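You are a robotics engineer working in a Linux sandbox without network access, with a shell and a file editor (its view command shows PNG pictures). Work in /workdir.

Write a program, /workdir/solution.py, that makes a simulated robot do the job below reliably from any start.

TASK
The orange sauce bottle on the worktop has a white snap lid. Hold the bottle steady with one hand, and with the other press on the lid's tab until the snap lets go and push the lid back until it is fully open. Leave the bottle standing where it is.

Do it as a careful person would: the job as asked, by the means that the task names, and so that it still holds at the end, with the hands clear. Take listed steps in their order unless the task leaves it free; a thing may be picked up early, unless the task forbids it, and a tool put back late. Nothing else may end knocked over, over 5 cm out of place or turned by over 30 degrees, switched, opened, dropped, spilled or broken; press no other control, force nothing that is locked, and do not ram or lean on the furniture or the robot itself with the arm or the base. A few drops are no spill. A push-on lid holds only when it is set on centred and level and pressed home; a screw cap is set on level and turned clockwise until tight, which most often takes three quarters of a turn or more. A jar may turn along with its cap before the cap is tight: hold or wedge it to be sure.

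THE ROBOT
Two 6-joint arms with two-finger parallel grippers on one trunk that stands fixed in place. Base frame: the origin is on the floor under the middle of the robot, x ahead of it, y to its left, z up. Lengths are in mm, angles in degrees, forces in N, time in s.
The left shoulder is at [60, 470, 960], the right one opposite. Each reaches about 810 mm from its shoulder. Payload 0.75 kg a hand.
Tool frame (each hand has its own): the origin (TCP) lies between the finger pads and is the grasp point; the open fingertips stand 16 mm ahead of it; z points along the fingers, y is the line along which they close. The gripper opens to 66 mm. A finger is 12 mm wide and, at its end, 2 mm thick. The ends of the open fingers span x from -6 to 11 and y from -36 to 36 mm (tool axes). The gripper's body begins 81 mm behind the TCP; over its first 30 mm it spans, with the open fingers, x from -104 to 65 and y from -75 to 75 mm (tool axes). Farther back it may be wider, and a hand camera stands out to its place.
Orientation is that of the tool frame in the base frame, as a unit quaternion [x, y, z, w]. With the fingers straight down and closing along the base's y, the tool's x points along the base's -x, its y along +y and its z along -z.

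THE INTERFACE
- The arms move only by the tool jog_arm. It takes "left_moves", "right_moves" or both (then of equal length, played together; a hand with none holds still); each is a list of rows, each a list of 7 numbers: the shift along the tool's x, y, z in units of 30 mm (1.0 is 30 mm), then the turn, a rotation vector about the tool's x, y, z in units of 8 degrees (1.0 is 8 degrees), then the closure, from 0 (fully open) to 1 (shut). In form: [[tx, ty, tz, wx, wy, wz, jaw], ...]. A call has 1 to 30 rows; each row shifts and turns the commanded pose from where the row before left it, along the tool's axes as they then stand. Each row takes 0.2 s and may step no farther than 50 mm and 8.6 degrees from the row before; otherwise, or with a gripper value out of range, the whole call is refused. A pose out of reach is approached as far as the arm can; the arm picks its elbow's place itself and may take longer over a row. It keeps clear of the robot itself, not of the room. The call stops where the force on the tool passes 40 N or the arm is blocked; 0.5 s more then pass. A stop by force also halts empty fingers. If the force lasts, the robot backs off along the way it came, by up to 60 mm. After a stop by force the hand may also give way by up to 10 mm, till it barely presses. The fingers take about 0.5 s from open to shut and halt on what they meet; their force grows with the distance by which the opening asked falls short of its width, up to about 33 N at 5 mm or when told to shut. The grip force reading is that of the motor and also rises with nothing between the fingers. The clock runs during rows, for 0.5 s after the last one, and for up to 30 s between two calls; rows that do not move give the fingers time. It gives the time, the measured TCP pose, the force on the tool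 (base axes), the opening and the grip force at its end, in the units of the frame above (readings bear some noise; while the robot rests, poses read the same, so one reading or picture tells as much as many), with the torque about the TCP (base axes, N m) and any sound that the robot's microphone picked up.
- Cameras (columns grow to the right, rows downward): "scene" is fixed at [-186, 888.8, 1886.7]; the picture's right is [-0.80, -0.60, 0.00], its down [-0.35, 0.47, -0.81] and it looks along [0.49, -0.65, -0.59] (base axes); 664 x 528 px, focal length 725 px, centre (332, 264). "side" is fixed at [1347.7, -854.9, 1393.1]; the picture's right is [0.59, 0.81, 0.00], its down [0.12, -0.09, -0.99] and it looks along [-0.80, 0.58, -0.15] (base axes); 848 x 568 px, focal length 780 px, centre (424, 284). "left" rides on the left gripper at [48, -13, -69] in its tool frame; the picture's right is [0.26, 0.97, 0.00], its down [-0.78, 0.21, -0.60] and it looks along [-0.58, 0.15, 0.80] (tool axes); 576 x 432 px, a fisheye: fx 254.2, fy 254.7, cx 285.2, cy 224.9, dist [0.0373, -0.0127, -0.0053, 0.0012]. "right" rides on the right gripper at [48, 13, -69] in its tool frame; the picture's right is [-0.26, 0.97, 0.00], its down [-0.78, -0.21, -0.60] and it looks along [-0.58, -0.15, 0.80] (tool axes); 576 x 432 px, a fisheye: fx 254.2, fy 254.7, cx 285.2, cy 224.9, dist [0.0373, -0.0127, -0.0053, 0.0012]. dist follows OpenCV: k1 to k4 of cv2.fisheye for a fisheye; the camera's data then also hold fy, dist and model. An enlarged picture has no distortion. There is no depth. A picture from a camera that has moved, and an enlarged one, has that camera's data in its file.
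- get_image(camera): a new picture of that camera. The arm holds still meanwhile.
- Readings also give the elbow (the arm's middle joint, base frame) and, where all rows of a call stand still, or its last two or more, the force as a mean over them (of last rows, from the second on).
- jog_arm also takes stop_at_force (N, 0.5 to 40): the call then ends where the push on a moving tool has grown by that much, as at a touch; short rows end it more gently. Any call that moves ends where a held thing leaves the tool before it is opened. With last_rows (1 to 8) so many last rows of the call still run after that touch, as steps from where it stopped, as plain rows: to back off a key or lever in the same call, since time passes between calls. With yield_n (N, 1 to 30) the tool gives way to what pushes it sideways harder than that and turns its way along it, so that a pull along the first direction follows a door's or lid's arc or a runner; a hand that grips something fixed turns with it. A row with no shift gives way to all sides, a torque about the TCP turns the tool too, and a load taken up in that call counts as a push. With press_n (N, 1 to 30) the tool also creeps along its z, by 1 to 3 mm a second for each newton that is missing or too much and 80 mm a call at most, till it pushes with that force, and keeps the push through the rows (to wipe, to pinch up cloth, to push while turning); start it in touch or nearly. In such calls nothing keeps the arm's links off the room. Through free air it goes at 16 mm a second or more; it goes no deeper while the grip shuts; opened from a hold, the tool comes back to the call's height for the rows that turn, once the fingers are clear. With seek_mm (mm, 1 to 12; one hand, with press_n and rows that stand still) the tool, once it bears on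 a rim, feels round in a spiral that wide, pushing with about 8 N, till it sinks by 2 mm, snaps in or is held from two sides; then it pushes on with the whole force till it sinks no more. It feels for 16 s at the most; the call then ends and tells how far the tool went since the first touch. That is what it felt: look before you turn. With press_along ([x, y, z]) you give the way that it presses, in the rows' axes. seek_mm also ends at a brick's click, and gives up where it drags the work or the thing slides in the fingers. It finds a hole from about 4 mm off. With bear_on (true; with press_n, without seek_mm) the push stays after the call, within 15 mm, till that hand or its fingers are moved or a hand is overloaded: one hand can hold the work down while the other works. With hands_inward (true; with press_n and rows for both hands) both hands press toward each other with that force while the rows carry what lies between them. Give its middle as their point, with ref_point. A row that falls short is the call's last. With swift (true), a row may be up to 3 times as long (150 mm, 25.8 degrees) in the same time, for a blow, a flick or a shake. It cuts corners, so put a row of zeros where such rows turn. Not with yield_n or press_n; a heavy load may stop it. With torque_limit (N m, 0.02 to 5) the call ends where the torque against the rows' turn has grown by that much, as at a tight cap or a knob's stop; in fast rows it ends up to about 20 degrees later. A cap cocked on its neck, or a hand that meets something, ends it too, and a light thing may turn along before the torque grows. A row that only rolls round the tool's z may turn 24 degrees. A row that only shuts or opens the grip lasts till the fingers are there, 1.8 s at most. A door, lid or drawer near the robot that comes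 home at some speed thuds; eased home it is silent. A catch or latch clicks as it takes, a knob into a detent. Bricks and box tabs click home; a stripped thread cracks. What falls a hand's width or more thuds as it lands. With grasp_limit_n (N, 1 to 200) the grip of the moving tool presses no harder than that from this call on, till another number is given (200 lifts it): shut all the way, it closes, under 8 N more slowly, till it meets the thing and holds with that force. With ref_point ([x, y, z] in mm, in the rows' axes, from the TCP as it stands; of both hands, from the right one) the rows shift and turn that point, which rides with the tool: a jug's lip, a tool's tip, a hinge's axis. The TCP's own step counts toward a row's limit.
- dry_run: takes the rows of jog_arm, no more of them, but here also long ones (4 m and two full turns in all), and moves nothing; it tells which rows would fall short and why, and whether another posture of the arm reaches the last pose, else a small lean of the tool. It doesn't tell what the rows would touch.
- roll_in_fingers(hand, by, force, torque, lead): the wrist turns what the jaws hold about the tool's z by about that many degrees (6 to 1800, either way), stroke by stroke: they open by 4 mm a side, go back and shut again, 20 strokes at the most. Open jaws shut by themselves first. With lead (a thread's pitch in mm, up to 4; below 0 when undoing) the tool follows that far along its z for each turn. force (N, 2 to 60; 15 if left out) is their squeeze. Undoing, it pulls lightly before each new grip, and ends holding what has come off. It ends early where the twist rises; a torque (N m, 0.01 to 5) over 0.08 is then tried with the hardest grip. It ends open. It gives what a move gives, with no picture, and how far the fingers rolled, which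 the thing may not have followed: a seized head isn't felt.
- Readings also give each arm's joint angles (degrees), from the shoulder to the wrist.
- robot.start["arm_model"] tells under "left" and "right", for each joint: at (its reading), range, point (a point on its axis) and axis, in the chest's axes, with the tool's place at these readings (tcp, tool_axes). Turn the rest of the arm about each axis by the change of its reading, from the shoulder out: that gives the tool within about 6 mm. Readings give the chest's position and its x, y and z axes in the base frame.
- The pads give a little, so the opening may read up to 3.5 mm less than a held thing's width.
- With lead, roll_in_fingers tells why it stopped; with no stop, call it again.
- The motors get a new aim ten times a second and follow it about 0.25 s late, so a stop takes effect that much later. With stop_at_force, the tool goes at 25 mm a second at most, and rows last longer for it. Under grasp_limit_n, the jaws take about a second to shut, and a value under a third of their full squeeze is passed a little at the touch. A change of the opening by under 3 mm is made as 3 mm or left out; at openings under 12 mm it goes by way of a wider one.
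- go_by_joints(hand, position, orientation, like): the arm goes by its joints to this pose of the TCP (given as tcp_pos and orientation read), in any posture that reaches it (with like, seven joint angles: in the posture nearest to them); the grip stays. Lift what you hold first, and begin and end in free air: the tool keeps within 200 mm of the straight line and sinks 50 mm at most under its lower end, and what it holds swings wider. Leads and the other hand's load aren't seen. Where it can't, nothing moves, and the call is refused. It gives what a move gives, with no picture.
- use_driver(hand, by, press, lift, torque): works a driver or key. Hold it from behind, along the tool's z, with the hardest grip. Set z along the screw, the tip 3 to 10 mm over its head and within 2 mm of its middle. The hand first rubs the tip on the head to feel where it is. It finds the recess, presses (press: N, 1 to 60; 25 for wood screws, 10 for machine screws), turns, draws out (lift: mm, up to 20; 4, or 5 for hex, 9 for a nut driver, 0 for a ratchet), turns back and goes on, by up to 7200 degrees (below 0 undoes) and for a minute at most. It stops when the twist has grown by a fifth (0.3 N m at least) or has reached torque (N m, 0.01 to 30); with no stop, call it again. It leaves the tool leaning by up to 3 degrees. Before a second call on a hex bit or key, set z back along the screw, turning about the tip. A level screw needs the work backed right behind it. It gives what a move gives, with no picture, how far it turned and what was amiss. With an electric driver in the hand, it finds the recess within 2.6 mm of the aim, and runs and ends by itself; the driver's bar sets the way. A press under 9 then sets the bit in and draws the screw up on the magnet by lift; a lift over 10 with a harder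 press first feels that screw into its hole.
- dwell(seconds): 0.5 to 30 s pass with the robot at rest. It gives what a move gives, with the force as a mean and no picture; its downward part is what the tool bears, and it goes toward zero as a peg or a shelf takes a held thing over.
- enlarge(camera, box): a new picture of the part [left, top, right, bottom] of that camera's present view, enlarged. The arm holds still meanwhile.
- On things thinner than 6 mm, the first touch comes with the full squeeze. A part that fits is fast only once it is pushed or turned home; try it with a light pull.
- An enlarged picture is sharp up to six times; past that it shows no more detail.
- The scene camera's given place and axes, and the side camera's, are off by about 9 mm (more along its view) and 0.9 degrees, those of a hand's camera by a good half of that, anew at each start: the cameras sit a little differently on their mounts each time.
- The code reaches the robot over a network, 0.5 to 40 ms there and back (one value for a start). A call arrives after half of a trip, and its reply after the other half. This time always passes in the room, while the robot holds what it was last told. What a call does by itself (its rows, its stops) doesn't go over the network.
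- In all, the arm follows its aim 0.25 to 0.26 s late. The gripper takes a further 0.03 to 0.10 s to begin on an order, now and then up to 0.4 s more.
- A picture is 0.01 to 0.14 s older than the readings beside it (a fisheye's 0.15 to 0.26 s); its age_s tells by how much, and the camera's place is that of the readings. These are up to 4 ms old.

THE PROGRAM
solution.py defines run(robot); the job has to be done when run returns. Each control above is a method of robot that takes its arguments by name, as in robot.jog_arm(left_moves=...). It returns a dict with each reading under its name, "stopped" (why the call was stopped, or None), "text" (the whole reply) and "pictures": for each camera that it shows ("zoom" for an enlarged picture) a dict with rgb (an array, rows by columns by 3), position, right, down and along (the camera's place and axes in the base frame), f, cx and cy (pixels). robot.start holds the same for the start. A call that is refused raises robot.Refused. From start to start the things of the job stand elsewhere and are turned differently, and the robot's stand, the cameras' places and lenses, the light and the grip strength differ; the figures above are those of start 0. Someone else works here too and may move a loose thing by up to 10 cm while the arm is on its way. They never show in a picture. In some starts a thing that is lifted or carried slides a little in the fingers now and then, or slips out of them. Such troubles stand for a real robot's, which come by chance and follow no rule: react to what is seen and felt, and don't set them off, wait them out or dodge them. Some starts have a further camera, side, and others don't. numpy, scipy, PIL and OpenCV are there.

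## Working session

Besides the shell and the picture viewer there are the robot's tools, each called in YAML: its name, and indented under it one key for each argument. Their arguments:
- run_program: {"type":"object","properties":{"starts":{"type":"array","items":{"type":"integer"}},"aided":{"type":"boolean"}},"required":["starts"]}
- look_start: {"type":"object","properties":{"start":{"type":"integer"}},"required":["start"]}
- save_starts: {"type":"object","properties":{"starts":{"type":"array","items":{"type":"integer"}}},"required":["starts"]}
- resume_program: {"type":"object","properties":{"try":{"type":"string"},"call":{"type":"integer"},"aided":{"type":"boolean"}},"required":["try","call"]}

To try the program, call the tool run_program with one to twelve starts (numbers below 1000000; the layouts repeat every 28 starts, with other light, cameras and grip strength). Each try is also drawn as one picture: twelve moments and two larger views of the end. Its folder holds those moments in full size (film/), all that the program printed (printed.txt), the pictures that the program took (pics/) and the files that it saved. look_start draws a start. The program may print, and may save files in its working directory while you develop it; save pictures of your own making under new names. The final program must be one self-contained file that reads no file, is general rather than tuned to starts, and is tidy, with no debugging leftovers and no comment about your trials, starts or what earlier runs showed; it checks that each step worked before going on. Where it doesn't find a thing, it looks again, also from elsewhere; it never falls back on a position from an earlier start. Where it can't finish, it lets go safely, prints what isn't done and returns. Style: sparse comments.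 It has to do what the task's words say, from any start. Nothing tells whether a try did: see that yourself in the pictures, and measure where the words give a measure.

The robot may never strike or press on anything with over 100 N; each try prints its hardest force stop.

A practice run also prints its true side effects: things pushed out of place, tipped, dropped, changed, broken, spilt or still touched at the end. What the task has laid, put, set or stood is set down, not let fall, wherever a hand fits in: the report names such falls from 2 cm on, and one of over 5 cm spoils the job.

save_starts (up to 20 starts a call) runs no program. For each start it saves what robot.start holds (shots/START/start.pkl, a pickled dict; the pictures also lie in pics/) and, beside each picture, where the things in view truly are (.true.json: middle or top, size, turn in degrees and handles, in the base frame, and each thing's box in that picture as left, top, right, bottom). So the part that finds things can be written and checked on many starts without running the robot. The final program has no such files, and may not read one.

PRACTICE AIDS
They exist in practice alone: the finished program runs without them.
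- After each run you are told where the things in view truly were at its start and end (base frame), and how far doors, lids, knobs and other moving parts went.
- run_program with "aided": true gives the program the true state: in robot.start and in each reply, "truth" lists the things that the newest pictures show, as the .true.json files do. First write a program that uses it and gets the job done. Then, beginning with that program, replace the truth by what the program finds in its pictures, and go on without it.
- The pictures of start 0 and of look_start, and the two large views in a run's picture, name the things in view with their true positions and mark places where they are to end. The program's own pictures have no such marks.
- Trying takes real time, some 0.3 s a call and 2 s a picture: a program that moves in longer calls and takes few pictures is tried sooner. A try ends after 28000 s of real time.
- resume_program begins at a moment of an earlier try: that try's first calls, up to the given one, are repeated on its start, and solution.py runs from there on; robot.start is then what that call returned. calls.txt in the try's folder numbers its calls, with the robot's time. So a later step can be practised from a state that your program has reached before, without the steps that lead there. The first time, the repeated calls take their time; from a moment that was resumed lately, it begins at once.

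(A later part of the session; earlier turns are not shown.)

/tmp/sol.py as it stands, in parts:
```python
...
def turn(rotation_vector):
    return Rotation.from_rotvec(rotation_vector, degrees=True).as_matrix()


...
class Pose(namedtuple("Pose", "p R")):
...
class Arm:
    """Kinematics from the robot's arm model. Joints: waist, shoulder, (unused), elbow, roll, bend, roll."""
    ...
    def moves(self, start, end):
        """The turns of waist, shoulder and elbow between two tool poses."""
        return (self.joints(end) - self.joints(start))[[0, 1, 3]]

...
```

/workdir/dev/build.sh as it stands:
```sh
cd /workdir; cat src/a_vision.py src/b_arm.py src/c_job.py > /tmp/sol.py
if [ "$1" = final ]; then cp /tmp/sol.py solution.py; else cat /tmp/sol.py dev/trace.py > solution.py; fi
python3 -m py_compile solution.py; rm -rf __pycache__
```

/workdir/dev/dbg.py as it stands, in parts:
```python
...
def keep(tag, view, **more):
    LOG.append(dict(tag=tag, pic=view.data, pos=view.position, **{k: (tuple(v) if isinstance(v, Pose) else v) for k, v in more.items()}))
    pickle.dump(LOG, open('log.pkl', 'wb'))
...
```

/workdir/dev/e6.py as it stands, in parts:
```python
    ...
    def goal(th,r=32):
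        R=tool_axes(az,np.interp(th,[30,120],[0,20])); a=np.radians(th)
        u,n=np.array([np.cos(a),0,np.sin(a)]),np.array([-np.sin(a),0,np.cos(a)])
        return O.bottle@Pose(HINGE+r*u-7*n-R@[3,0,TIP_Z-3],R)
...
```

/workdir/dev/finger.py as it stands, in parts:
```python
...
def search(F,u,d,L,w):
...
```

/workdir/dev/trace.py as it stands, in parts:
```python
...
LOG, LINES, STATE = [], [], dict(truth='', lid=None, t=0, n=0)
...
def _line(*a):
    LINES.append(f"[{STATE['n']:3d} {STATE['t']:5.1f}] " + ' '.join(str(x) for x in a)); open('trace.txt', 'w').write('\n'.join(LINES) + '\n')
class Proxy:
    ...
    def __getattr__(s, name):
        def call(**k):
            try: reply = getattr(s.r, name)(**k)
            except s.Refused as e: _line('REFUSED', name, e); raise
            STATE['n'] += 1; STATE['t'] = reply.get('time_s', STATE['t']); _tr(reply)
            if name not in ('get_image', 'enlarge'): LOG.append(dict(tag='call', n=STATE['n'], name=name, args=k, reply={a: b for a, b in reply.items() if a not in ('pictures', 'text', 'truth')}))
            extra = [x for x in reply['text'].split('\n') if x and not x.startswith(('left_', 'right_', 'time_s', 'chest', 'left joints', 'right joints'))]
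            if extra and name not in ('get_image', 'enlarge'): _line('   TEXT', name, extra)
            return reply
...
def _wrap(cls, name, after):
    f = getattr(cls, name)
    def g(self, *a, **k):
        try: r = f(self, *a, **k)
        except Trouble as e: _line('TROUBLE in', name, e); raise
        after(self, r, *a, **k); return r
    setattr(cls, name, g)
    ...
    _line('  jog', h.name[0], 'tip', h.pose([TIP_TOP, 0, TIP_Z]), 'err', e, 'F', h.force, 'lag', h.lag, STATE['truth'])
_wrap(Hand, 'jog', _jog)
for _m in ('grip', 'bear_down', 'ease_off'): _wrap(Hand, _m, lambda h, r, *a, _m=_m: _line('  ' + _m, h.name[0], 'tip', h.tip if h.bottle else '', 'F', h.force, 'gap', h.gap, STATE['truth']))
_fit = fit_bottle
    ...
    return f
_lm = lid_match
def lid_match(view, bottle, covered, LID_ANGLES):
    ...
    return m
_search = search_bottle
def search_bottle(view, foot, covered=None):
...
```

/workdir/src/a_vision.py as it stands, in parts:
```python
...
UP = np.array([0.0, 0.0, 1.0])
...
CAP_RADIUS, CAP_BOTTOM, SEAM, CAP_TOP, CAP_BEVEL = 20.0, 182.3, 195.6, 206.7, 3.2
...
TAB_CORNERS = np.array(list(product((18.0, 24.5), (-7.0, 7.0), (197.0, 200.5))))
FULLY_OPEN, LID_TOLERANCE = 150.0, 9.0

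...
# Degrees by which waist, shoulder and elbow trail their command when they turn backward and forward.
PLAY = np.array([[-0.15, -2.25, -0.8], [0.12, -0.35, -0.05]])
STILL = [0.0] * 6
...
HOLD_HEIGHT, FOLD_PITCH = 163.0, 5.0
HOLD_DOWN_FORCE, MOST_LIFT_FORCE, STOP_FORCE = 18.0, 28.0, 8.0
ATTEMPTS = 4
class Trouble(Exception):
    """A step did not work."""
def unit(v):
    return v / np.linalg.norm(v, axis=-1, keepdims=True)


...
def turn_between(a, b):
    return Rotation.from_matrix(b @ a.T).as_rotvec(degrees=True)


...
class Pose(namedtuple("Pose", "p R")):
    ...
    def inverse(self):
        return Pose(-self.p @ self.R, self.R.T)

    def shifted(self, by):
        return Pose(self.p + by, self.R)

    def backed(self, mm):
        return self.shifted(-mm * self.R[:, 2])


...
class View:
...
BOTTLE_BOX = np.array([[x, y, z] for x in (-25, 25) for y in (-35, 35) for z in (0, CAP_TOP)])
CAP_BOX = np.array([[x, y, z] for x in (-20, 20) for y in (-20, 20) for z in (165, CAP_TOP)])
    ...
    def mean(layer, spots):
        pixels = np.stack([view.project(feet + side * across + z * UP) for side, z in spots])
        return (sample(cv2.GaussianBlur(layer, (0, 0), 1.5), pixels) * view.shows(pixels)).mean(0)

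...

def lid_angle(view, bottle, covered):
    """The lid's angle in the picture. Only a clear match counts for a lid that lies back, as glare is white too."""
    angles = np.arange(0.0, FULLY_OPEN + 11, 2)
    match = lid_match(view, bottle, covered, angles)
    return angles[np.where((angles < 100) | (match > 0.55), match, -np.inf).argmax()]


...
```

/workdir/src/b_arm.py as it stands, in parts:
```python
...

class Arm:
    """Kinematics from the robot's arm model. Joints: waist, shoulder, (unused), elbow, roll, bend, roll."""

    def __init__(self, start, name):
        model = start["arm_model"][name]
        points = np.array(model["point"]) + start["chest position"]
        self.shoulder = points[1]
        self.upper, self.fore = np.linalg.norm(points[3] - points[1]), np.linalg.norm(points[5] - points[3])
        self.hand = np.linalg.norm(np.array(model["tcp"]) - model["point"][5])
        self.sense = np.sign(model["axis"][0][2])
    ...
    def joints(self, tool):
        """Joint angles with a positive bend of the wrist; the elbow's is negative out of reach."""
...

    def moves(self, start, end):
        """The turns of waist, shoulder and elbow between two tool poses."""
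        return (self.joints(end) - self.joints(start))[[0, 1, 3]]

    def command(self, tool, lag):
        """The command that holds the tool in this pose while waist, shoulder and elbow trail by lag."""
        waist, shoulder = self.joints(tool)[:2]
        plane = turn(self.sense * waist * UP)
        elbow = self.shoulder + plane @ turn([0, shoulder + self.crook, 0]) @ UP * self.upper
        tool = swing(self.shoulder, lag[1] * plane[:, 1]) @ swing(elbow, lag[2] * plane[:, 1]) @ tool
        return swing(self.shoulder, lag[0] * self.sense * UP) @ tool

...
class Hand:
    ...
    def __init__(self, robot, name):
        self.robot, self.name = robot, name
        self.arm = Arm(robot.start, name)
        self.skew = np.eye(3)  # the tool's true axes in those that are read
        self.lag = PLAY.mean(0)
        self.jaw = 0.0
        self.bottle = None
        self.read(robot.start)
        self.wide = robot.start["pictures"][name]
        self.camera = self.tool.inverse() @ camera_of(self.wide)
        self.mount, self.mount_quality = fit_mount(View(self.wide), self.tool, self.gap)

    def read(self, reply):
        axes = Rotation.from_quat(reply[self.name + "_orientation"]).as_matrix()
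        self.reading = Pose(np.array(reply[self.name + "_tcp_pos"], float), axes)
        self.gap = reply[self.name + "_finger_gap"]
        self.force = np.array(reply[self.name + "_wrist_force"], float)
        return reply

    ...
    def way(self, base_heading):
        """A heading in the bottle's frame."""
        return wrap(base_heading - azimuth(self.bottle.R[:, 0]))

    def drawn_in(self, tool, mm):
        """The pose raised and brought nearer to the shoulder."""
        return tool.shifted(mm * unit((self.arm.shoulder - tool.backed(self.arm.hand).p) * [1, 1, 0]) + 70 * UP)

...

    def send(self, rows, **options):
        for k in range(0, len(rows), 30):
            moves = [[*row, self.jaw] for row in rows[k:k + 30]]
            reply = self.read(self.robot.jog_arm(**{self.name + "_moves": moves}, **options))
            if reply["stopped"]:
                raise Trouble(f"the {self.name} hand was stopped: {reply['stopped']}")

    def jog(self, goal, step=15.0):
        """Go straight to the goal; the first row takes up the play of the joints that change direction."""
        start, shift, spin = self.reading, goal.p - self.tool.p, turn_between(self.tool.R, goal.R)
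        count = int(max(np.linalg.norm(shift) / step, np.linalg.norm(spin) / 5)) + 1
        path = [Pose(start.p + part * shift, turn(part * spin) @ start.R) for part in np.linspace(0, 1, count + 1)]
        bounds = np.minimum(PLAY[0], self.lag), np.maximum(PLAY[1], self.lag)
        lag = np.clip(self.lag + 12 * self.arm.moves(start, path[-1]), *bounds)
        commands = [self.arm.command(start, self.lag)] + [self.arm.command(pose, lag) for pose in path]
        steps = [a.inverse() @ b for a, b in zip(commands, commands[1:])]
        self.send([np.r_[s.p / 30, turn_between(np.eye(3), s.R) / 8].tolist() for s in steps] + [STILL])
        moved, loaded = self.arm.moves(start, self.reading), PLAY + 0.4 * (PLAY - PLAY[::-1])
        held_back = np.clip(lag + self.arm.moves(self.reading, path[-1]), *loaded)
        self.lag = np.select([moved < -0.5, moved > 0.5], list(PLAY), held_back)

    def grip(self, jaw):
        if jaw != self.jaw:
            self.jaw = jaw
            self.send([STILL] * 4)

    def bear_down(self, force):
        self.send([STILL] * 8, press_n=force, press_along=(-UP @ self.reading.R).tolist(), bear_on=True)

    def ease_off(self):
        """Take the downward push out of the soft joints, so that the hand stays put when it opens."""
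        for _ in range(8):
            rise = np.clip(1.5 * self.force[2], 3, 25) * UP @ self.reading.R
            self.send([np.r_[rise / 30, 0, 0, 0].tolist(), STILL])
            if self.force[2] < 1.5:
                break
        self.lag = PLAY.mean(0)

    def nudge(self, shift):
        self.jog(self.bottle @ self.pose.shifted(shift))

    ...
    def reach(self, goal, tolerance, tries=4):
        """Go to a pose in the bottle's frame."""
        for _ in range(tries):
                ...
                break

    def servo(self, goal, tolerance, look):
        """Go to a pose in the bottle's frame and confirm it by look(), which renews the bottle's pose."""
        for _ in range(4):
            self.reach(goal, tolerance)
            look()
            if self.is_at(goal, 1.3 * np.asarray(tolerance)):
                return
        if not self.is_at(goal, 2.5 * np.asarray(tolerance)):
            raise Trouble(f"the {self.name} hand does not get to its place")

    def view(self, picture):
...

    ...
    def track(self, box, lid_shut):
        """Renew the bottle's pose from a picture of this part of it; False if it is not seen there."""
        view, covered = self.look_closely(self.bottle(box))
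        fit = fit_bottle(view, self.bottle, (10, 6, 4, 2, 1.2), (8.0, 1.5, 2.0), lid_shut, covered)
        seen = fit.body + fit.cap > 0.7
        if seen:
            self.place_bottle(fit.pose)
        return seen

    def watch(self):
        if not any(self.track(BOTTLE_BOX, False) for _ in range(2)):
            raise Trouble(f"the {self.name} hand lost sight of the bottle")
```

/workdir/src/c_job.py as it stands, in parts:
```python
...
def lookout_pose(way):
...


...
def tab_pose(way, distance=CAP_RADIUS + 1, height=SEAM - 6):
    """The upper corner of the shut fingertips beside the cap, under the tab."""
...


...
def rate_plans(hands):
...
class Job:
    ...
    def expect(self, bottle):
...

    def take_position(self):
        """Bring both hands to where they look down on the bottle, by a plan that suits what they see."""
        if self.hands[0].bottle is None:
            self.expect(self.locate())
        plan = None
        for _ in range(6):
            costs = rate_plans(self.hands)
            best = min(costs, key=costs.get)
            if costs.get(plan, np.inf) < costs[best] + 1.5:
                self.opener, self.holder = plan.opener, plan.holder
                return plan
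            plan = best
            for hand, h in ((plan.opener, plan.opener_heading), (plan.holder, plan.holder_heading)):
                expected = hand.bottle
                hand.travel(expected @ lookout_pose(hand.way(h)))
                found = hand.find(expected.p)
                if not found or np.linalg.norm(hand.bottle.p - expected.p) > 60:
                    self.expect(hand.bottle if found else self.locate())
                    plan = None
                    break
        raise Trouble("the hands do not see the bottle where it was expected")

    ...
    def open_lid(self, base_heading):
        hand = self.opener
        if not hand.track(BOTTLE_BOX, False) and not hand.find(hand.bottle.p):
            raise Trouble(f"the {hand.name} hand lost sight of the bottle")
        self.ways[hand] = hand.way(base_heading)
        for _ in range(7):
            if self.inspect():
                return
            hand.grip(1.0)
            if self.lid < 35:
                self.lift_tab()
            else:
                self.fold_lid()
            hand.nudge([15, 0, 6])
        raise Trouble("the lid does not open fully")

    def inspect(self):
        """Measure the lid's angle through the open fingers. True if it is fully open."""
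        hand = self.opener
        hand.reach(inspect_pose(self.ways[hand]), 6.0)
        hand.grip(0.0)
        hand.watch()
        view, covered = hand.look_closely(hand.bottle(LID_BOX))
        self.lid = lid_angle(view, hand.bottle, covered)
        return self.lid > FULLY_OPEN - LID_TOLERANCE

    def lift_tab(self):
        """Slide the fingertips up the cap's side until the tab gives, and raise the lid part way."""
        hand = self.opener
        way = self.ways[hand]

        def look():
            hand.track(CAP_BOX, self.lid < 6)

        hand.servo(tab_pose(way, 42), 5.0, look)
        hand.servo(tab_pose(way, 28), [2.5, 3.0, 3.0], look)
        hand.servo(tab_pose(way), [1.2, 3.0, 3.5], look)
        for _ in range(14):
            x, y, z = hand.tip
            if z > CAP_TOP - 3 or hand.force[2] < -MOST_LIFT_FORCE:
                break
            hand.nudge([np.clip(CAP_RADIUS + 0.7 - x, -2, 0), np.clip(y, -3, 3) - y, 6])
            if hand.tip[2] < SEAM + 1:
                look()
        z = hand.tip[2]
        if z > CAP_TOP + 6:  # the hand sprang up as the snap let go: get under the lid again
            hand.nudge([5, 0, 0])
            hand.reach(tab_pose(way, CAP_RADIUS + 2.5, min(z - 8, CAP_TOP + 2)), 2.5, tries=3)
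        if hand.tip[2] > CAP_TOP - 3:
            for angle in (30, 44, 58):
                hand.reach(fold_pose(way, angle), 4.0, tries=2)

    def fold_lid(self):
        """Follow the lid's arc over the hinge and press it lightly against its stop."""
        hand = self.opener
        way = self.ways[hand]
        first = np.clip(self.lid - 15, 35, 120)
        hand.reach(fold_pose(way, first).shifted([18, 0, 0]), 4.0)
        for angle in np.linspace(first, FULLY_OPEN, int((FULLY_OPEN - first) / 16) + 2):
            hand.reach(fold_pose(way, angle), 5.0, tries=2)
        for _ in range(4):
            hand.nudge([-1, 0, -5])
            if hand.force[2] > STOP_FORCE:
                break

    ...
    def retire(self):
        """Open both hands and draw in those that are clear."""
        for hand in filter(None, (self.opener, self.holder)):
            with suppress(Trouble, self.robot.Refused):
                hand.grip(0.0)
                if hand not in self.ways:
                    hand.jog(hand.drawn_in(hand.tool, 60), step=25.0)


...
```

```bash
cd /workdir && cat > dev/t20.py <<'E'
import sys,pickle,glob,numpy as np
sys.path.insert(0,'/tmp')
from sol import *
np.set_printoptions(precision=2,suppress=True,linewidth=200)
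allf=[];allb=[]
for f in sorted(glob.glob('runs/018*/log.pkl')+glob.glob('runs/020*/log.pkl')):
    L=pickle.load(open(f,'rb')); st=L[0]['reply']
    for name in ('left','right'):
        arm=Arm(st,name); cmd=None; prev=None; D=[]
        for e in L:
            if e['tag']!='call': continue
            a,r=e['args'],e['reply']
            if e['name']=='go_by_joints':
                if a['hand']!=name: continue
                cmd=Pose(np.array(a['position']),Rotation.from_quat(a['orientation']).as_matrix())
            elif name+'_moves' in a:
                if 'press_n' in a or r['stopped']: cmd=None
                if cmd is None: continue
                for row in a[name+'_moves']: cmd=cmd@Pose(30*np.array(row[:3]),turn(8*np.array(row[3:6])))
            else: continue
            tool=Pose(np.array(r[name+'_tcp_pos']),Rotation.from_quat(r[name+'_orientation']).as_matrix())
            if prev is not None: D.append((arm.moves(prev,tool),arm.moves(tool,cmd)))
            prev=tool
        if len(D)<20: continue
        m,l=np.array(D).transpose(1,0,2)
        print(f[5:-8],name[0],' | '.join(f"b {np.median(l[m[:,j]<-.5,j]):5.2f}±{l[m[:,j]<-.5,j].std():.2f} f {np.median(l[m[:,j]>.5,j]):5.2f}±{l[m[:,j]>.5,j].std():.2f} [{l[:,j].min():5.2f} {l[:,j].max():5.2f}]" for j in range(3)))
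E
python3 dev/t20.py 2>/dev/null
```

```text
018_start15 l b -0.14±0.16 f  0.26±0.18 [-0.46  0.49] | b -2.34±0.44 f -0.15±0.11 [-3.28  0.39] | b -1.15±0.29 f -0.12±0.32 [-1.64  0.47]
018_start19 r b -0.10±0.12 f  0.15±0.08 [-0.30  0.28] | b -2.58±0.25 f -0.24±0.17 [-3.08  0.35] | b -0.99±0.30 f  0.07±0.28 [-1.74  0.33]
018_start20 l b -0.07±0.09 f  0.15±0.05 [-0.15  0.46] | b -2.52±0.25 f -0.16±0.14 [-3.63  0.21] | b -0.75±0.23 f -0.25±0.19 [-1.20  0.47]
018_start24 l b -0.22±0.06 f  0.09±0.06 [-0.26  0.28] | b -2.43±0.23 f -0.27±0.10 [-3.24  0.22] | b -0.95±0.18 f  0.09±0.17 [-1.44  0.47]
018_start25 l b -0.16±0.16 f -0.01±0.08 [-0.52  0.22] | b -2.68±0.27 f -0.24±0.14 [-3.55  0.49] | b -0.90±0.21 f -0.02±0.17 [-1.41  0.24]
018_start27 l b -0.23±0.05 f  0.10±0.05 [-0.34  0.22] | b -2.59±0.32 f -0.15±0.09 [-3.38  0.20] | b -1.15±0.19 f -0.06±0.12 [-1.52  0.11]
018_start29 l b -0.20±0.07 f  0.15±0.08 [-0.33  0.35] | b -2.67±0.19 f -0.42±0.14 [-3.76 -0.01] | b -0.75±0.29 f  0.19±0.29 [-1.47  0.50]
018_start37 l b -0.18±0.09 f  0.12±0.05 [-0.53  0.21] | b -2.46±0.30 f -0.34±0.10 [-3.42  0.34] | b -0.93±0.18 f  0.06±0.21 [-1.51  0.34]
020_start40 l b -0.14±0.07 f  0.18±0.11 [-0.31  0.80] | b -3.03±0.42 f -0.41±0.20 [-3.83  0.05] | b -0.89±0.36 f  0.00±0.45 [-1.72  0.89]
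020_start42 r b -0.08±0.12 f  0.17±0.09 [-0.31  0.37] | b -2.62±0.19 f -0.30±0.15 [-3.44  0.06] | b -1.06±0.24 f -0.14±0.27 [-1.56  0.54]
020_start43 l b -0.08±0.07 f  0.23±0.05 [-0.27  0.42] | b -2.55±0.31 f -0.42±0.10 [-3.34  0.17] | b -0.75±0.23 f  0.18±0.11 [-1.27  0.34]
020_start44 r b -0.12±0.09 f  0.19±0.06 [-0.42  0.54] | b -2.41±0.22 f -0.37±0.10 [-2.90 -0.06] | b -0.61±0.24 f -0.17±0.21 [-1.48  0.41]
020_start45 l b -0.19±0.22 f  0.13±0.07 [-2.63  0.26] | b -2.71±0.17 f -0.36±0.50 [-3.72  4.87] | b -0.82±0.23 f  0.07±0.18 [-1.54  2.25]
020_start46 r b -0.17±0.06 f  0.16±0.06 [-0.29  0.38] | b -2.59±0.29 f -0.33±0.21 [-3.46 -0.07] | b -0.77±0.31 f -0.13±0.36 [-1.10  0.88]
020_start47 r b -0.14±0.07 f  0.11±0.07 [-1.02  0.29] | b -2.62±0.72 f -0.11±0.22 [-3.61  0.74] | b -1.02±0.28 f  0.01±0.23 [-1.75  0.31]
020_start48 l b -0.20±0.07 f  0.14±0.11 [-0.30  0.31] | b -2.54±0.32 f -0.39±0.14 [-3.49 -0.12] | b -0.62±0.20 f  0.10±0.44 [-1.20  0.78]
020_start49 r b -0.18±0.10 f  0.14±0.06 [-0.38  0.26] | b -2.30±0.25 f -0.19±0.10 [-3.31  0.20] | b -0.78±0.16 f  0.08±0.13 [-1.19  0.34]
020_start50 r b -0.23±0.10 f  0.11±0.13 [-0.33  0.73] | b -2.40±0.27 f -0.24±0.09 [-3.27  0.40] | b -0.68±0.21 f  0.13±0.10 [-1.11  0.30]
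020_start51 l b -0.12±0.05 f  0.20±0.10 [-0.25  0.29] | b -2.46±0.26 f -0.21±0.09 [-3.27  0.24] | b -0.82±0.14 f -0.05±0.18 [-1.24  0.29]
```

```bash
cd /workdir && rm -rf src_v2 && cp -r src src_v2 && python3 - <<'E'
import re
def sub(path, old, new):
    s=open(path).read(); assert s.count(old)==1,(path,old,s.count(old)); open(path,'w').write(s.replace(old,new))
a,b,c='src/a_vision.py','src/b_arm.py','src/c_job.py'
sub(a,"FULLY_OPEN, LID_TOLERANCE = 150.0, 9.0","AJAR, FULLY_OPEN, LID_TOLERANCE = 35.0, 150.0, 9.0")
sub(a,"PLAY = np.array([[-0.15, -2.25, -0.8], [0.12, -0.35, -0.05]])","PLAY = np.array([[-0.15, -2.3, -0.8], [0.13, -0.3, -0.05]])")
sub(a,"HOLD_DOWN_FORCE, MOST_LIFT_FORCE, STOP_FORCE = 18.0, 28.0, 8.0","HOLD_DOWN_FORCE, MOST_LIFT_FORCE, STOP_FORCE, BLOCKED_FORCE = 18.0, 28.0, 8.0, 18.0")
sub(a,'''def lid_angle(view, bottle, covered):
    """The lid's angle in the picture. Only a clear match counts for a lid that lies back, as glare is white too."""
    angles = np.arange(0.0, FULLY_OPEN + 11, 2)
    match = lid_match(view, bottle, covered, angles)
    return angles[np.where((angles < 100) | (match > 0.55), match, -np.inf).argmax()]
''','''def lid_angle(view, bottle, covered, last_angle):
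    """The lid's angle in the picture. As glare is white too, a leap from shut to far back needs a clear lead."""
    angles = np.arange(0.0, FULLY_OPEN + 11, 2)
    ray = unit(bottle(CAP_BOTTOM * UP) - view.position)
    match = np.max([lid_match(view, bottle.shifted(mm * ray), covered, angles) for mm in (0, 2.5, 5)], axis=0)
    return angles[(match - 0.15 * ((angles > 100) & (last_angle < AJAR))).argmax()]
''')
sub(b,'''class Arm:
''','''def strides(a, b, mm, degrees=5.0):
    """How many steps of at most that shift and turn lie between two poses."""
    return max(np.linalg.norm(b.p - a.p) / mm, np.linalg.norm(turn_between(a.R, b.R)) / degrees)


class Arm:
''')
sub(b,'''    def moves(self, start, end):''','''    def links(self, joints):
        """The axes of the arm's plane, the elbow's place and the tool's pose at these joint angles."""
        waist, first, last = self.sense * joints[[0, 4, 6]]
        plane = turn(waist * UP)
        elbow = self.shoulder + plane @ turn([0, joints[1] + self.crook, 0]) @ UP * self.upper
        forearm = plane @ turn([0, joints[1] + joints[3], 0])
        axes = forearm @ turn(first * UP) @ turn([0, joints[5], 0]) @ turn(last * UP)
        return plane, elbow, Pose(elbow + forearm @ UP * self.fore, axes).backed(-self.hand)

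    def moves(self, start, end):''')
sub(b,'''        waist, shoulder = self.joints(tool)[:2]
        plane = turn(self.sense * waist * UP)
        elbow = self.shoulder + plane @ turn([0, shoulder + self.crook, 0]) @ UP * self.upper
''','''        plane, elbow, _ = self.links(self.joints(tool))
''')
sub(b,'''        self.lag = PLAY.mean(0)
        self.jaw = 0.0
        self.bottle = None
        self.read(robot.start)
''','''        self.lag = np.zeros(3)
        self.jaw = 0.0
        self.bottle = None
        self.read(robot.start)
        self.home = self.arm.joints(self.reading)
''')
s=open(b).read()
i,j=s.index('    def drawn_in('),s.index('    def grip(')
s=s[:i]+'''    def send(self, rows, **options):
        for k in range(0, len(rows), 30):
            moves = [[*row, self.jaw] for row in rows[k:k + 30]]
            reply = self.read(self.robot.jog_arm(**{self.name + "_moves": moves}, **options))
            if reply["stopped"]:
                self.lag = np.zeros(3)
                raise Trouble(f"the {self.name} hand was stopped: {reply['stopped']}")

    def follow(self, path):
        """Play a path from the present reading on; the first rows take up the play of the joints that reverse."""
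        start, end = path[0], path[-1]
        bounds = np.minimum(PLAY[0], self.lag), np.maximum(PLAY[1], self.lag)
        lag = np.clip(self.lag + 12 * self.arm.moves(start, end), *bounds)
        commands = [self.arm.command(start, part) for part in (self.lag, (self.lag + lag) / 2)]
        commands += [self.arm.command(pose, lag) for pose in path]
        steps = [a.inverse() @ b for a, b in zip(commands, commands[1:])]
        self.send([np.r_[s.p / 30, turn_between(np.eye(3), s.R) / 8].tolist() for s in steps] + [STILL])
        held_back = np.clip(lag + self.arm.moves(self.reading, end), *(2 * PLAY - PLAY[::-1]))
        self.lag = np.where(self.arm.moves(start, self.reading) > 0.5, PLAY[1], held_back)

    def jog(self, goal, step=15.0):
        start, shift, spin = self.reading, goal.p - self.tool.p, turn_between(self.tool.R, goal.R)
        parts = np.linspace(0, 1, int(strides(self.tool, goal, step)) + 2)
        self.follow([Pose(start.p + part * shift, turn(part * spin) @ start.R) for part in parts])

    def turn_joints(self, goal):
        def path(count):
            return [self.arm.links(q)[2] for q in np.linspace(self.arm.joints(self.reading), goal, count + 1)]

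        rough = path(10)
        self.follow(path(int(10 * max(strides(a, b, 25.0) for a, b in zip(rough, rough[1:]))) + 1))

    def raised(self, tool):
        """The pose well above the bottle, drawn in so that the arm stretches no farther."""
        return tool.shifted(0.1 * (self.arm.shoulder - tool.backed(self.arm.hand).p) * [1, 1, 0] + 70 * UP)

    def is_near(self, goal):
        return strides(self.tool, goal, 60.0, 8.0) < 1

    def go_home(self):
        if not self.is_near(self.arm.links(self.home)[2]):
            self.jog(self.raised(self.tool), step=25.0)
            self.turn_joints(self.home)

    def travel(self, goal):
        """Go to a pose above the bottle; long ways lead through the home posture and end from above."""
        if not self.is_near(goal):
            self.go_home()
            self.turn_joints(self.arm.joints(self.raised(Pose(goal.p, goal.R @ self.skew.T))))
        self.jog(goal, step=25.0)

'''+s[j:]
open(b,'w').write(s)
sub(b,'''            self.reach(goal, tolerance)
            look()
''','''            self.reach(goal, tolerance)
            if self.force[2] > BLOCKED_FORCE:
                raise Trouble(f"the {self.name} hand rests on something")
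            look()
''')
sub(b,"        seen = fit.body + fit.cap > 0.7\n","        seen = fit.body + fit.cap > 0.7 and max(fit.body, fit.cap) > 0.5\n")
sub(b,'''    def watch(self):
        if not any(self.track(BOTTLE_BOX, False) for _ in range(2)):''','''    def watch(self, box=BOTTLE_BOX, lid_shut=False):
        if not any(self.track(box, lid_shut) for _ in range(2)):''')
sub(c,'''            plan = best
            for hand, h in ((plan.opener, plan.opener_heading), (plan.holder, plan.holder_heading)):
                expected = hand.bottle
                hand.travel(expected @ lookout_pose(hand.way(h)))
''','''            plan = best
            roles = (plan.opener, plan.opener_heading), (plan.holder, plan.holder_heading)
            lookouts = {hand: hand.bottle @ lookout_pose(hand.way(h)) for hand, h in roles}
            for hand, lookout in lookouts.items():
                if not hand.is_near(lookout):
                    hand.go_home()
            for hand, lookout in lookouts.items():
                expected = hand.bottle
                hand.travel(lookout)
''')
sub(c,"            if self.lid < 35:\n","            if self.lid < AJAR:\n")
sub(c,"lid_angle(view, hand.bottle, covered)","lid_angle(view, hand.bottle, covered, self.lid)")
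sub(c,'''        way = self.ways[hand]

        def look():
            hand.track(CAP_BOX, self.lid < 6)

        hand.servo(tab_pose(way, 42), 5.0, look)
''','''        way = self.ways[hand]
        shut = self.lid < 7

        def look():
            hand.track(CAP_BOX, shut)

        hand.servo(tab_pose(way, 42, SEAM), 5.0, lambda: hand.watch(CAP_BOX, shut))
''')
sub(c,"first = np.clip(self.lid - 15, 35, 120)","first = np.clip(self.lid - 15, AJAR, 120)")
sub(c,"hand.jog(hand.drawn_in(hand.tool, 60), step=25.0)","hand.jog(hand.raised(hand.tool), step=25.0)")
sub(c,'"""Open both hands and draw in those that are clear."""','"""Open both hands and raise those that are clear."""')
t='dev/trace.py'
s=open(t).read()
i,j=s.index('_lm = lid_match'),s.index('_search = search_bottle')
s=s[:i]+'''_la = lid_angle
def lid_angle(view, bottle, covered, last):
    global lid_match
    M = []; keep = lid_match
    lid_match = lambda *a: (M.append(keep(*a)), M[-1])[1]
    r = _la(view, bottle, covered, last); lid_match = keep
    m = np.max(M, axis=0); A = np.arange(0.0, FULLY_OPEN + 11, 2)
    _line(' lid', r, A[m.argmax()], f'peak {m.max():.2f} margin {m.max()-m[abs(A-A[m.argmax()])>=16].max():.2f}')
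    LOG.append(dict(tag='lid', n=STATE['n'], pic=view.data, cam=(view.position, view.axes), pose=tuple(bottle), covered=covered > .5, lid=STATE['lid']))
    return r
'''+s[j:]
s=s.replace("and not x.startswith(('left_',","and not x.startswith(('stops so far', 'left_',")
s=s.replace("_wrap(Hand, 'jog', _jog)","_wrap(Hand, 'jog', _jog)\n_wrap(Hand, 'turn_joints', lambda h, r, q: _line('  joints', h.name[0], q, 'off', h.arm.joints(h.reading) - q, 'F', h.force))")
open(t,'w').write(s)
E
sh dev/build.sh; cat > dev/t21.py <<'E'
import pickle,sys,numpy as np
sys.path.insert(0,'/tmp')
from sol import *
from scipy.spatial import cKDTree
from multiprocessing import Pool
np.set_printoptions(precision=0,suppress=True,linewidth=200)
st=pickle.load(open('shots/13/start.pkl','rb'))
class R: start=st
job=Job(R)
g=lambda *a: np.stack(np.meshgrid(*a),-1).reshape(-1,3)
L=np.linspace
HAND=np.vstack([g([-6,11],[-36,36],[16]),g([-15,20],[-55,-33,33,55],L(-70,-20,4)),g(L(-104,65,7),L(-75,75,7),L(-111,-81,2)),g(L(-50,80,5),L(-50,50,4),L(-240,-130,4))])
def one(seed):
    rng=np.random.default_rng(seed)
    p=np.array([rng.uniform(290,620),rng.uniform(-220,160),914]); yaw=rng.uniform(-180,180)
    job.expect(Pose(p,turn(yaw*UP)))
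    c=rate_plans(job.hands); b=min(c,key=c.get)
    paths=[]
    for hand,h in ((b.opener,b.opener_heading),(b.holder,b.holder_heading)):
        t=hand.bottle@lookout_pose(hand.way(h)); q=hand.arm.joints(hand.raised(t))
        paths.append(([hand.arm.links(x)[2] for x in L(hand.home,q,25)],t,q,hand.arm.joints(t)))
    tree=cKDTree(paths[0][1](HAND)); 
    gap=min(tree.query(x(HAND))[0].min() for x in paths[1][0]+[paths[1][1]])
    tree=cKDTree(paths[1][1](HAND)); 
    gap=min(gap,min(tree.query(x(HAND))[0].min() for x in paths[0][0]))
    P=np.vstack([x(HAND) for k in (0,1) for x in paths[k][0]])
    near=np.linalg.norm((P-p)[:,:2],axis=1)<150
    return (*p[:2],yaw,c[b],gap,P[:,2].min()-914,P[near,2].min()-914 if near.any() else 999,min(paths[0][2][3],paths[1][2][3]),min(paths[0][3][3],paths[1][3][3]),min(paths[0][2][5],paths[1][2][5]),min(paths[0][2][1],paths[1][2][1]))
if __name__=='__main__':
    A=np.array(Pool(2).map(one,range(160)))
    for k,n in enumerate(['cost','gap','lowest','lowest near bottle','elbow raised','elbow lookout','bend','shoulder'],3):
        o=np.argsort(A[:,k]*(-1 if k==3 else 1))[:5]; print(n,[(*map(int,A[i,:3]),round(float(A[i,k]),1)) for i in o])
E
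time OMP_NUM_THREADS=1 python3 dev/t21.py
```

```text
cost [(588, -194, 62, 106.2), (614, -204, -135, 101.1), (566, -217, -96, 75.3), (593, -192, 152, 73.7), (588, -190, -81, 66.0)]
gap [(597, 136, -80, 2.6), (619, 104, -101, 21.6), (601, -83, 102, 34.3), (564, 110, -101, 40.5), (605, -141, 118, 46.7)]
lowest [(394, -203, 46, 206.2), (439, -190, -69, 206.6), (358, 47, 67, 207.0), (310, -140, -72, 207.2), (474, 157, -109, 207.2)]
lowest near bottle [(297, -179, 53, 224.9), (343, -219, -102, 231.1), (313, -162, -127, 238.9), (292, 137, -156, 244.1), (394, -203, 46, 244.2)]
elbow raised [(614, -204, -135, 24.0), (566, -217, -96, 39.5), (588, -194, 62, 40.1), (593, -192, 152, 41.9), (588, -190, -81, 45.1)]
elbow lookout [(614, -204, -135, -18.0), (566, -217, -96, -0.5), (588, -194, 62, 15.1), (593, -192, 152, 23.2), (588, -190, -81, 31.0)]
bend [(556, 154, 65, 9.8), (551, -197, -72, 13.9), (515, -199, -100, 15.5), (562, -153, -44, 15.9), (529, -213, 173, 17.3)]
shoulder [(335, -218, -144, -53.3), (332, -193, -138, -51.6), (313, -162, -127, -49.9), (292, 137, -156, -46.6), (291, 133, 102, -46.4)]
real	0m15.612s
user	0m27.751s
sys	0m0.271s
```

```bash
cd /workdir && python3 - <<'E'
s=open('dev/t21.py').read()
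s=s.replace("    p=np.array([rng.uniform(290,620),rng.uniform(-220,160),914]); yaw=rng.uniform(-180,180)\n","""    while True:
        p=np.array([rng.uniform(290,680),rng.uniform(-260,260),914]); yaw=rng.uniform(-180,180)
        if np.hypot(p[0]-60,abs(p[1])+470)<775: break
""").replace('range(160)','range(600)').replace('[:5]','[:7]')
open('dev/t21.py','w').write(s)
E
time OMP_NUM_THREADS=1 python3 dev/t21.py
```

```text
cost [(667, 2, 15, 44.8), (639, -28, 12, 41.4), (665, 12, 148, 28.0), (657, 5, 171, 27.8), (440, 201, -69, 26.9), (619, -55, -2, 26.2), (633, -43, 81, 25.7)]
gap [(440, 201, -69, 15.3), (344, 223, -83, 39.0), (359, 227, -80, 39.3), (617, 45, -99, 40.5), (542, -121, 101, 40.5), (654, 22, -140, 52.8), (558, -107, 112, 52.8)]
lowest [(411, 171, -49, 205.9), (418, 198, -41, 206.0), (370, 105, 67, 206.1), (380, 230, 62, 206.1), (364, 161, 57, 206.1), (313, 173, 63, 206.2), (297, 171, 58, 206.2)]
lowest near bottle [(359, 227, -80, 210.2), (344, 223, -83, 210.7), (323, 254, 82, 217.4), (292, 229, -156, 218.1), (303, -258, 49, 219.0), (440, 201, -69, 221.9), (291, 227, 17, 222.2)]
elbow raised [(487, 33, 4, 57.6), (520, 95, 7, 58.2), (530, 38, 7, 58.2), (395, -25, 15, 58.4), (428, -67, -16, 58.8), (580, -93, -15, 59.2), (310, -43, 3, 59.3)]
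elbow lookout [(487, 33, 4, 51.1), (520, 95, 7, 51.9), (530, 38, 7, 52.0), (395, -25, 15, 52.1), (428, -67, -16, 52.7), (580, -93, -15, 53.3), (310, -43, 3, 53.5)]
bend [(601, -60, 84, 12.9), (338, -219, 88, 13.6), (563, 75, -110, 14.7), (615, 50, -76, 15.1), (453, -161, 94, 16.7), (657, 5, 171, 17.1), (657, 12, -156, 17.7)]
shoulder [(311, 216, 135, -56.5), (303, -214, -134, -56.3), (293, 254, -56, -56.0), (330, 242, -64, -54.9), (339, -223, -138, -54.1), (303, -216, 102, -53.3), (300, -231, 57, -52.3)]
real	0m48.094s
user	1m30.701s
sys	0m0.192s
```

run_program:
  starts: [41,45,47,58,69,39]
  aided: false

```text
start 41: the program ran to its end; ended at 114 s after 82 calls; force stops 0; side effects: none; picture: runs/021_start41/film.png
truly, at the start (base frame, mm): burger sauce bottle middle [316.0, -184.0, 1012.0], turned -84.0 degrees; burger sauce bottle flip lid middle [316.0, -184.0, 1114.0], turned to -0.0 degrees (shut 0.0, open 150.0)
truly, at the end (base frame, mm): burger sauce bottle middle [315.0, -184.0, 1012.0], turned -85.0 degrees; burger sauce bottle flip lid middle [355.0, -180.0, 1118.0], turned to 149.8 degrees (shut 0.0, open 150.0)
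truly, parts that move: burger sauce bottle flip lid turns from 0 (shut) to 150 (open) degrees: -0 at the start, -0 to 149.8 on the way, 149.8 at the end; casserole drawer slides from 0 (shut) to 456 (open) mm: 0 at the start, 0 to 0 on the way, 0 at the end
right psi 20 hold 87; 2 58 150 150 The bottle stands and its lid is fully open (seen at 150 degrees).

start 45: the program ran to its end; ended at 125 s after 96 calls; force stops 0; side effects: none; picture: runs/021_start45/film.png
truly, at the start (base frame, mm): burger sauce bottle middle [599.0, 55.0, 1012.0], turned -78.0 degrees; burger sauce bottle flip lid middle [599.0, 55.0, 1114.0], turned to -0.0 degrees (shut 0.0, open 150.0)
truly, at the end (base frame, mm): burger sauce bottle middle [596.0, 54.0, 1012.0], turned -79.0 degrees; burger sauce bottle flip lid middle [635.0, 62.0, 1118.0], turned to 150.0 degrees (shut 0.0, open 150.0)
truly, parts that move: burger sauce bottle flip lid turns from 0 (shut) to 150 (open) degrees: -0 at the start, -0 to 150 on the way, 150 at the end; pot drawer slides from 0 (shut) to 456 (open) mm: 0 at the start, 0 to 0 on the way, 0 at the end
left psi -64 hold -134; 0 76 148 148 The bottle stands and its lid is fully open (seen at 148 degrees).

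start 47: the program ran to its end; ended at 130 s after 96 calls; force stops 0; side effects: none; picture: runs/021_start47/film.png
truly, at the start (base frame, mm): burger sauce bottle middle [524.0, 63.0, 1012.0], turned -46.0 degrees; burger sauce bottle flip lid middle [524.0, 63.0, 1114.0], turned to -0.0 degrees (shut 0.0, open 150.0)
truly, at the end (base frame, mm): burger sauce bottle middle [525.0, 62.0, 1012.0], turned -47.0 degrees; burger sauce bottle flip lid middle [553.0, 89.0, 1118.0], turned to 150.0 degrees (shut 0.0, open 150.0)
truly, parts that move: burger sauce bottle flip lid turns from 0 (shut) to 150 (open) degrees: -0 at the start, -0 to 150 on the way, 150 at the end
right psi 21 hold 83; 2 58 148 148 The bottle stands and its lid is fully open (seen at 148 degrees).

start 58: the program ran to its end; ended at 118 s after 85 calls; force stops 0; side effects: none; picture: runs/021_start58/film.png
truly, at the start (base frame, mm): burger sauce bottle middle [494.0, -146.0, 1012.0], turned 100.0 degrees; burger sauce bottle flip lid middle [494.0, -146.0, 1114.0], turned to -0.0 degrees (shut 0.0, open 150.0)
truly, at the end (base frame, mm): burger sauce bottle middle [494.0, -145.0, 1012.0], turned 101.0 degrees; burger sauce bottle flip lid middle [455.0, -152.0, 1118.0], turned to 150.0 degrees (shut 0.0, open 150.0)
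truly, parts that move: burger sauce bottle flip lid turns from 0 (shut) to 150 (open) degrees: -0 at the start, -0 to 150 on the way, 150 at the end
right psi -78 hold -51; 0 66 148 148 The bottle stands and its lid is fully open (seen at 148 degrees).

start 69: the program ran to its end; ended at 120 s after 89 calls; force stops 0; side effects: none; picture: runs/021_start69/film.png
truly, at the start (base frame, mm): burger sauce bottle middle [316.0, -184.0, 1012.0], turned -84.0 degrees; burger sauce bottle flip lid middle [316.0, -184.0, 1114.0], turned to -0.0 degrees (shut 0.0, open 150.0)
truly, at the end (base frame, mm): burger sauce bottle middle [316.0, -184.0, 1012.0], turned -85.0 degrees; burger sauce bottle flip lid middle [355.0, -180.0, 1118.0], turned to 149.4 degrees (shut 0.0, open 150.0)
truly, parts that move: burger sauce bottle flip lid turns from 0 (shut) to 150 (open) degrees: -0 at the start, -0 to 149.4 on the way, 149.4 at the end; casserole drawer slides from 0 (shut) to 456 (open) mm: 0 at the start, 0 to 0 on the way, 0 at the end
right psi 19 hold 87; 2 60 150 146 The bottle stands and its lid is fully open (seen at 146 degrees).

start 39: the program ran to its end; ended at 112 s after 84 calls; force stops 0; side effects: none; picture: runs/021_start39/film.png
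truly, at the start (base frame, mm): burger sauce bottle middle [519.0, -113.0, 1012.0], turned 171.0 degrees; burger sauce bottle flip lid middle [519.0, -113.0, 1114.0], turned to -0.0 degrees (shut 0.0, open 150.0)
truly, at the end (base frame, mm): burger sauce bottle middle [521.0, -112.0, 1012.0], turned 172.0 degrees; burger sauce bottle flip lid middle [515.0, -152.0, 1118.0], turned to 150.0 degrees (shut 0.0, open 150.0)
truly, parts that move: burger sauce bottle flip lid turns from 0 (shut) to 150 (open) degrees: -0 at the start, -0 to 150 on the way, 150 at the end
left psi 34 hold -28; 2 60 148 148 The bottle stands and its lid is fully open (seen at 148 degrees).
```

```bash
cd /workdir && grep -h -A1 "joints" runs/021_*/trace.txt | grep -v "^--" | cut -c1-170; grep -h " lid " runs/021_*/trace.txt | cut -c13-; grep -h TEXT runs/021_*/trace.txt | cut -c1-200; cat > dev/lifts.py <<'E'
import re,glob,sys,numpy as np
for f in sorted(sum((glob.glob(f'/workdir/runs/{a}*/trace.txt') for a in sys.argv[1:]),[])):
    L=open(f).read().split('\n')
    for i,l in enumerate(L):
        if '== lift_tab' in l:
            j=i-1;out=[]
            while 'track' not in L[j]:
                m=re.search(r'tip \[(.*?)\] err \[(.*?)\]',L[j])
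                if m: t=np.array(m[1].split(),float); e=np.array(m[2].split(),float); out.append(f'({t[0]:.0f},{t[2]:.0f}){e[2]:+.0f}')
                j-=1
            print(f[14:-10],' '.join(out[::-1]))
E
python3 dev/lifts.py 021; python3 - <<'E'
s=open('/workdir/dev/t21.py').read()
s=s.replace("P[near,2].min()-914 if near.any() else 999","np.hypot(np.maximum(np.linalg.norm((P-p)[:,:2],axis=1)-22,0),np.maximum(P[:,2]-914-207,0)).min()")
open('/workdir/dev/t21.py','w').write(s)
E
OMP_NUM_THREADS=1 python3 dev/t21.py | grep near
```

```text
[  3  10.2]   joints l [ 43.5   9.3   0.   77.1  80.5  20.8 100.1] off [ 0.   0.1  0.  -0.6 -0.9  0.6  0.1] F [-10.   11.4  -4.8]
[  4  12.2]   jog l tip [ 69.6  45.2 286.8] err [ 0.3 -1.   2. ] F [-6.4  5.2  1.7] lag [-0.1 -0.3  0.2]  LNone
[  8  22.0]   joints r [ 24.2 -16.7   0.  106.6  89.8  27.8  90.3] off [ 0.2 -0.3  0.  -0.1  0.1  0.  -0.9] F [ 0.4 -1.   5.5]
[  9  23.9]   jog r tip [-72.3  40.3 283.7] err [-0.3 -1.4 -1. ] F [1. 2. 7.] lag [-0.1 -0.3 -0.1]  LNone
[  3  11.2]   joints r [  96.1  -48.1    0.   125.   -84.8   68.7 -104.1] off [ 1.3 -1.5  0.  -0.3 -0.3  1.4  0.1] F [-1.3  6.1  6.3]
[  4  13.2]   jog r tip [ 76.3  32.5 287.9] err [-1.4  2.3  3. ] F [-3.3 -1.8  5.5] lag [ 0.4 -0.3 -0.1]  LNone
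[  8  23.0]   joints l [ 60.    7.3   0.   78.4  80.4  24.4 100.5] off [ 0.3  0.1  0.  -0.3 -1.2  0.1  0.5] F [-6.4 13.1 -4.1]
[  9  24.9]   jog l tip [ -4.8 -83.  284.7] err [-3.5  0.3 -0.1] F [-2.8  2.   3.4] lag [ 0.  -0.3 -0.1]  LNone
[  3  10.5]   joints l [27.1  1.1  0.  90.4 93.4 25.  86.2] off [ 0.1 -0.1  0.  -0.7 -1.2  0.2  0.1] F [-8.3  6.1 -1.2]
[  4  12.5]   jog l tip [ 35.6 -74.2 291.2] err [-2.1  0.1  6.2] F [ 1.8 -2.4  5.6] lag [-0.4 -0.3 -0.1]  LNone
[  8  22.2]   joints r [33.2 13.2  0.  74.5 85.5 26.9 95.1] off [ 0.2 -0.1  0.  -0.5 -1.1  0.2  0.2] F [-11.5  -9.9  -4. ]
[  9  24.2]   jog r tip [ 52.5  63.3 288.9] err [-1.9  0.1  3.9] F [-12.9  -6.6   0.3] lag [-0.3 -0.3 -0.3]  LNone
[  3   9.9]   joints r [39.3  5.2  0.  81.9 83.7 24.8 96.9] off [ 0.3 -0.1  0.  -0.1  0.2  0.1 -1.2] F [-8.4 -8.6 -2.7]
[  4  11.9]   jog r tip [ 78.2  30.4 282.3] err [-0.1  2.2 -2.4] F [-6.9 -5.1  1.5] lag [ 0.  -0.3 -0.1]  LNone
[  8  21.9]   joints l [ 26.9 -11.5   0.  101.   89.1  29.1  91.1] off [ 0.2 -0.1  0.  -0.5 -0.2 -0.2 -0.7] F [2.6 1.  7.2]
[  9  23.9]   jog l tip [-16.3 -82.7 283.4] err [-1.2 -0.8 -1.4] F [ 1.4 -1.5  7.8] lag [-0.  -0.3 -0.1]  LNone
[  2   7.0]   joints r [  4.6  27.6   0.   49.   94.2 106.9 104. ] off [-0.1 -0.4  0.  -0.3 -0.6  0.3 -0.3] F [-22.5  -3.4 -11.3]
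[  3   8.9]   jog r tip [ 14.8 -81.9 287.3] err [0.7 0.2 2.4] F [-27.6  -2.7  -7.8] lag [ 0.1 -0.3  0.7]  LNone
[  7  20.6]   joints l [  65.6   12.4    0.    72.3  -79.1   26.1 -102.1] off [ 0.3 -0.2  0.   0.3 -1.6  0.5  1.1] F [-6.9 13.8 -3.7]
[  8  22.5]   jog l tip [-51.1  65.  282.9] err [ 0.  -0.7 -1.8] F [-10.6  18.4  -5.6] lag [-0.  -0.3 -1.1]  LNone
[  3  11.1]   joints r [  92.3  -45.2    0.   125.5  -85.4   64.7 -100.8] off [ 0.5 -1.5  0.  -0.3 -0.1  0.6  0.2] F [-1.6  5.6  5.6]
[  4  13.0]   jog r tip [ 75.   35.8 284.7] err [-1.1  1.9 -0.2] F [-3.  -1.2  6.1] lag [ 0.2 -0.3 -0.1]  LNone
[  8  22.7]   joints l [57.9  5.   0.  82.9 85.9 26.2 94.6] off [ 0.2  0.2  0.  -0.4 -1.1  0.1  0.2] F [-6.4 13.8 -6. ]
[  9  24.6]   jog l tip [  0.8 -82.4 289.6] err [-1.9  0.9  4.7] F [-1.4 -1.2  3.8] lag [-0.3 -0.3 -0.1]  LNone
 lid 2.0 2.0 peak 0.65 margin 0.23
 lid 60.0 60.0 peak 0.54 margin 0.41
 lid 148.0 148.0 peak 0.87 margin 0.50
 lid 148.0 148.0 peak 0.83 margin 0.47
 lid 2.0 2.0 peak 0.63 margin 0.65
 lid 58.0 58.0 peak 0.74 margin 0.50
 lid 150.0 150.0 peak 0.79 margin 0.39
 lid 150.0 150.0 peak 0.77 margin 0.40
 lid 0.0 0.0 peak 0.54 margin 0.57
 lid 76.0 76.0 peak 0.41 margin 0.24
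 lid 148.0 148.0 peak 0.76 margin 0.50
 lid 148.0 148.0 peak 0.65 margin 0.45
 lid 2.0 2.0 peak 0.66 margin 0.52
 lid 58.0 58.0 peak 0.62 margin 0.41
 lid 148.0 148.0 peak 0.92 margin 0.52
 lid 148.0 148.0 peak 0.93 margin 0.45
 lid 0.0 0.0 peak 0.54 margin 0.36
 lid 66.0 66.0 peak 0.50 margin 0.37
 lid 148.0 148.0 peak 0.92 margin 0.62
 lid 148.0 148.0 peak 1.00 margin 0.84
 lid 2.0 2.0 peak 0.65 margin 0.49
 lid 60.0 60.0 peak 0.60 margin 0.41
 lid 150.0 150.0 peak 0.82 margin 0.41
 lid 146.0 146.0 peak 0.82 margin 0.48
021_start39 (19,206)+4 (15,221)+3 (10,229)+6 (6,227)+4 (-0,231)+4 (-1,224)-3
021_start41 (21,197)-2 (20,210)+7 (15,222)+5 (16,219)+2 (7,223)-0 (0,231)+4 (-0,228)+1
021_start45 (20,220)+18 (27,220)+0 (24,213)+4 (23,210)+1 (16,217)+0 (8,223)-1 (1,227)-0
021_start47 (19,197)-5 (20,218)+15 (26,216)-2 (23,210)+2 (16,222)+5 (16,222)+5 (7,217)-6 (7,217)-6 (0,229)+2
021_start58 (21,197)-0 (20,208)+5 (14,222)+5 (14,222)+5 (6,226)+3 (-2,234)+7 (-0,228)+2
021_start69 (20,198)+4 (19,209)+6 (15,224)+6 (14,216)-2 (10,232)+8 (7,228)+4 (1,231)+4
lowest near bottle [(344, 223, -83, 49.6), (359, 227, -80, 53.9), (292, 229, -156, 62.4), (440, 201, -69, 67.9), (295, -251, 143, 71.7), (293, 254, -56, 75.9), (410, 197, -92, 78.9)]
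```

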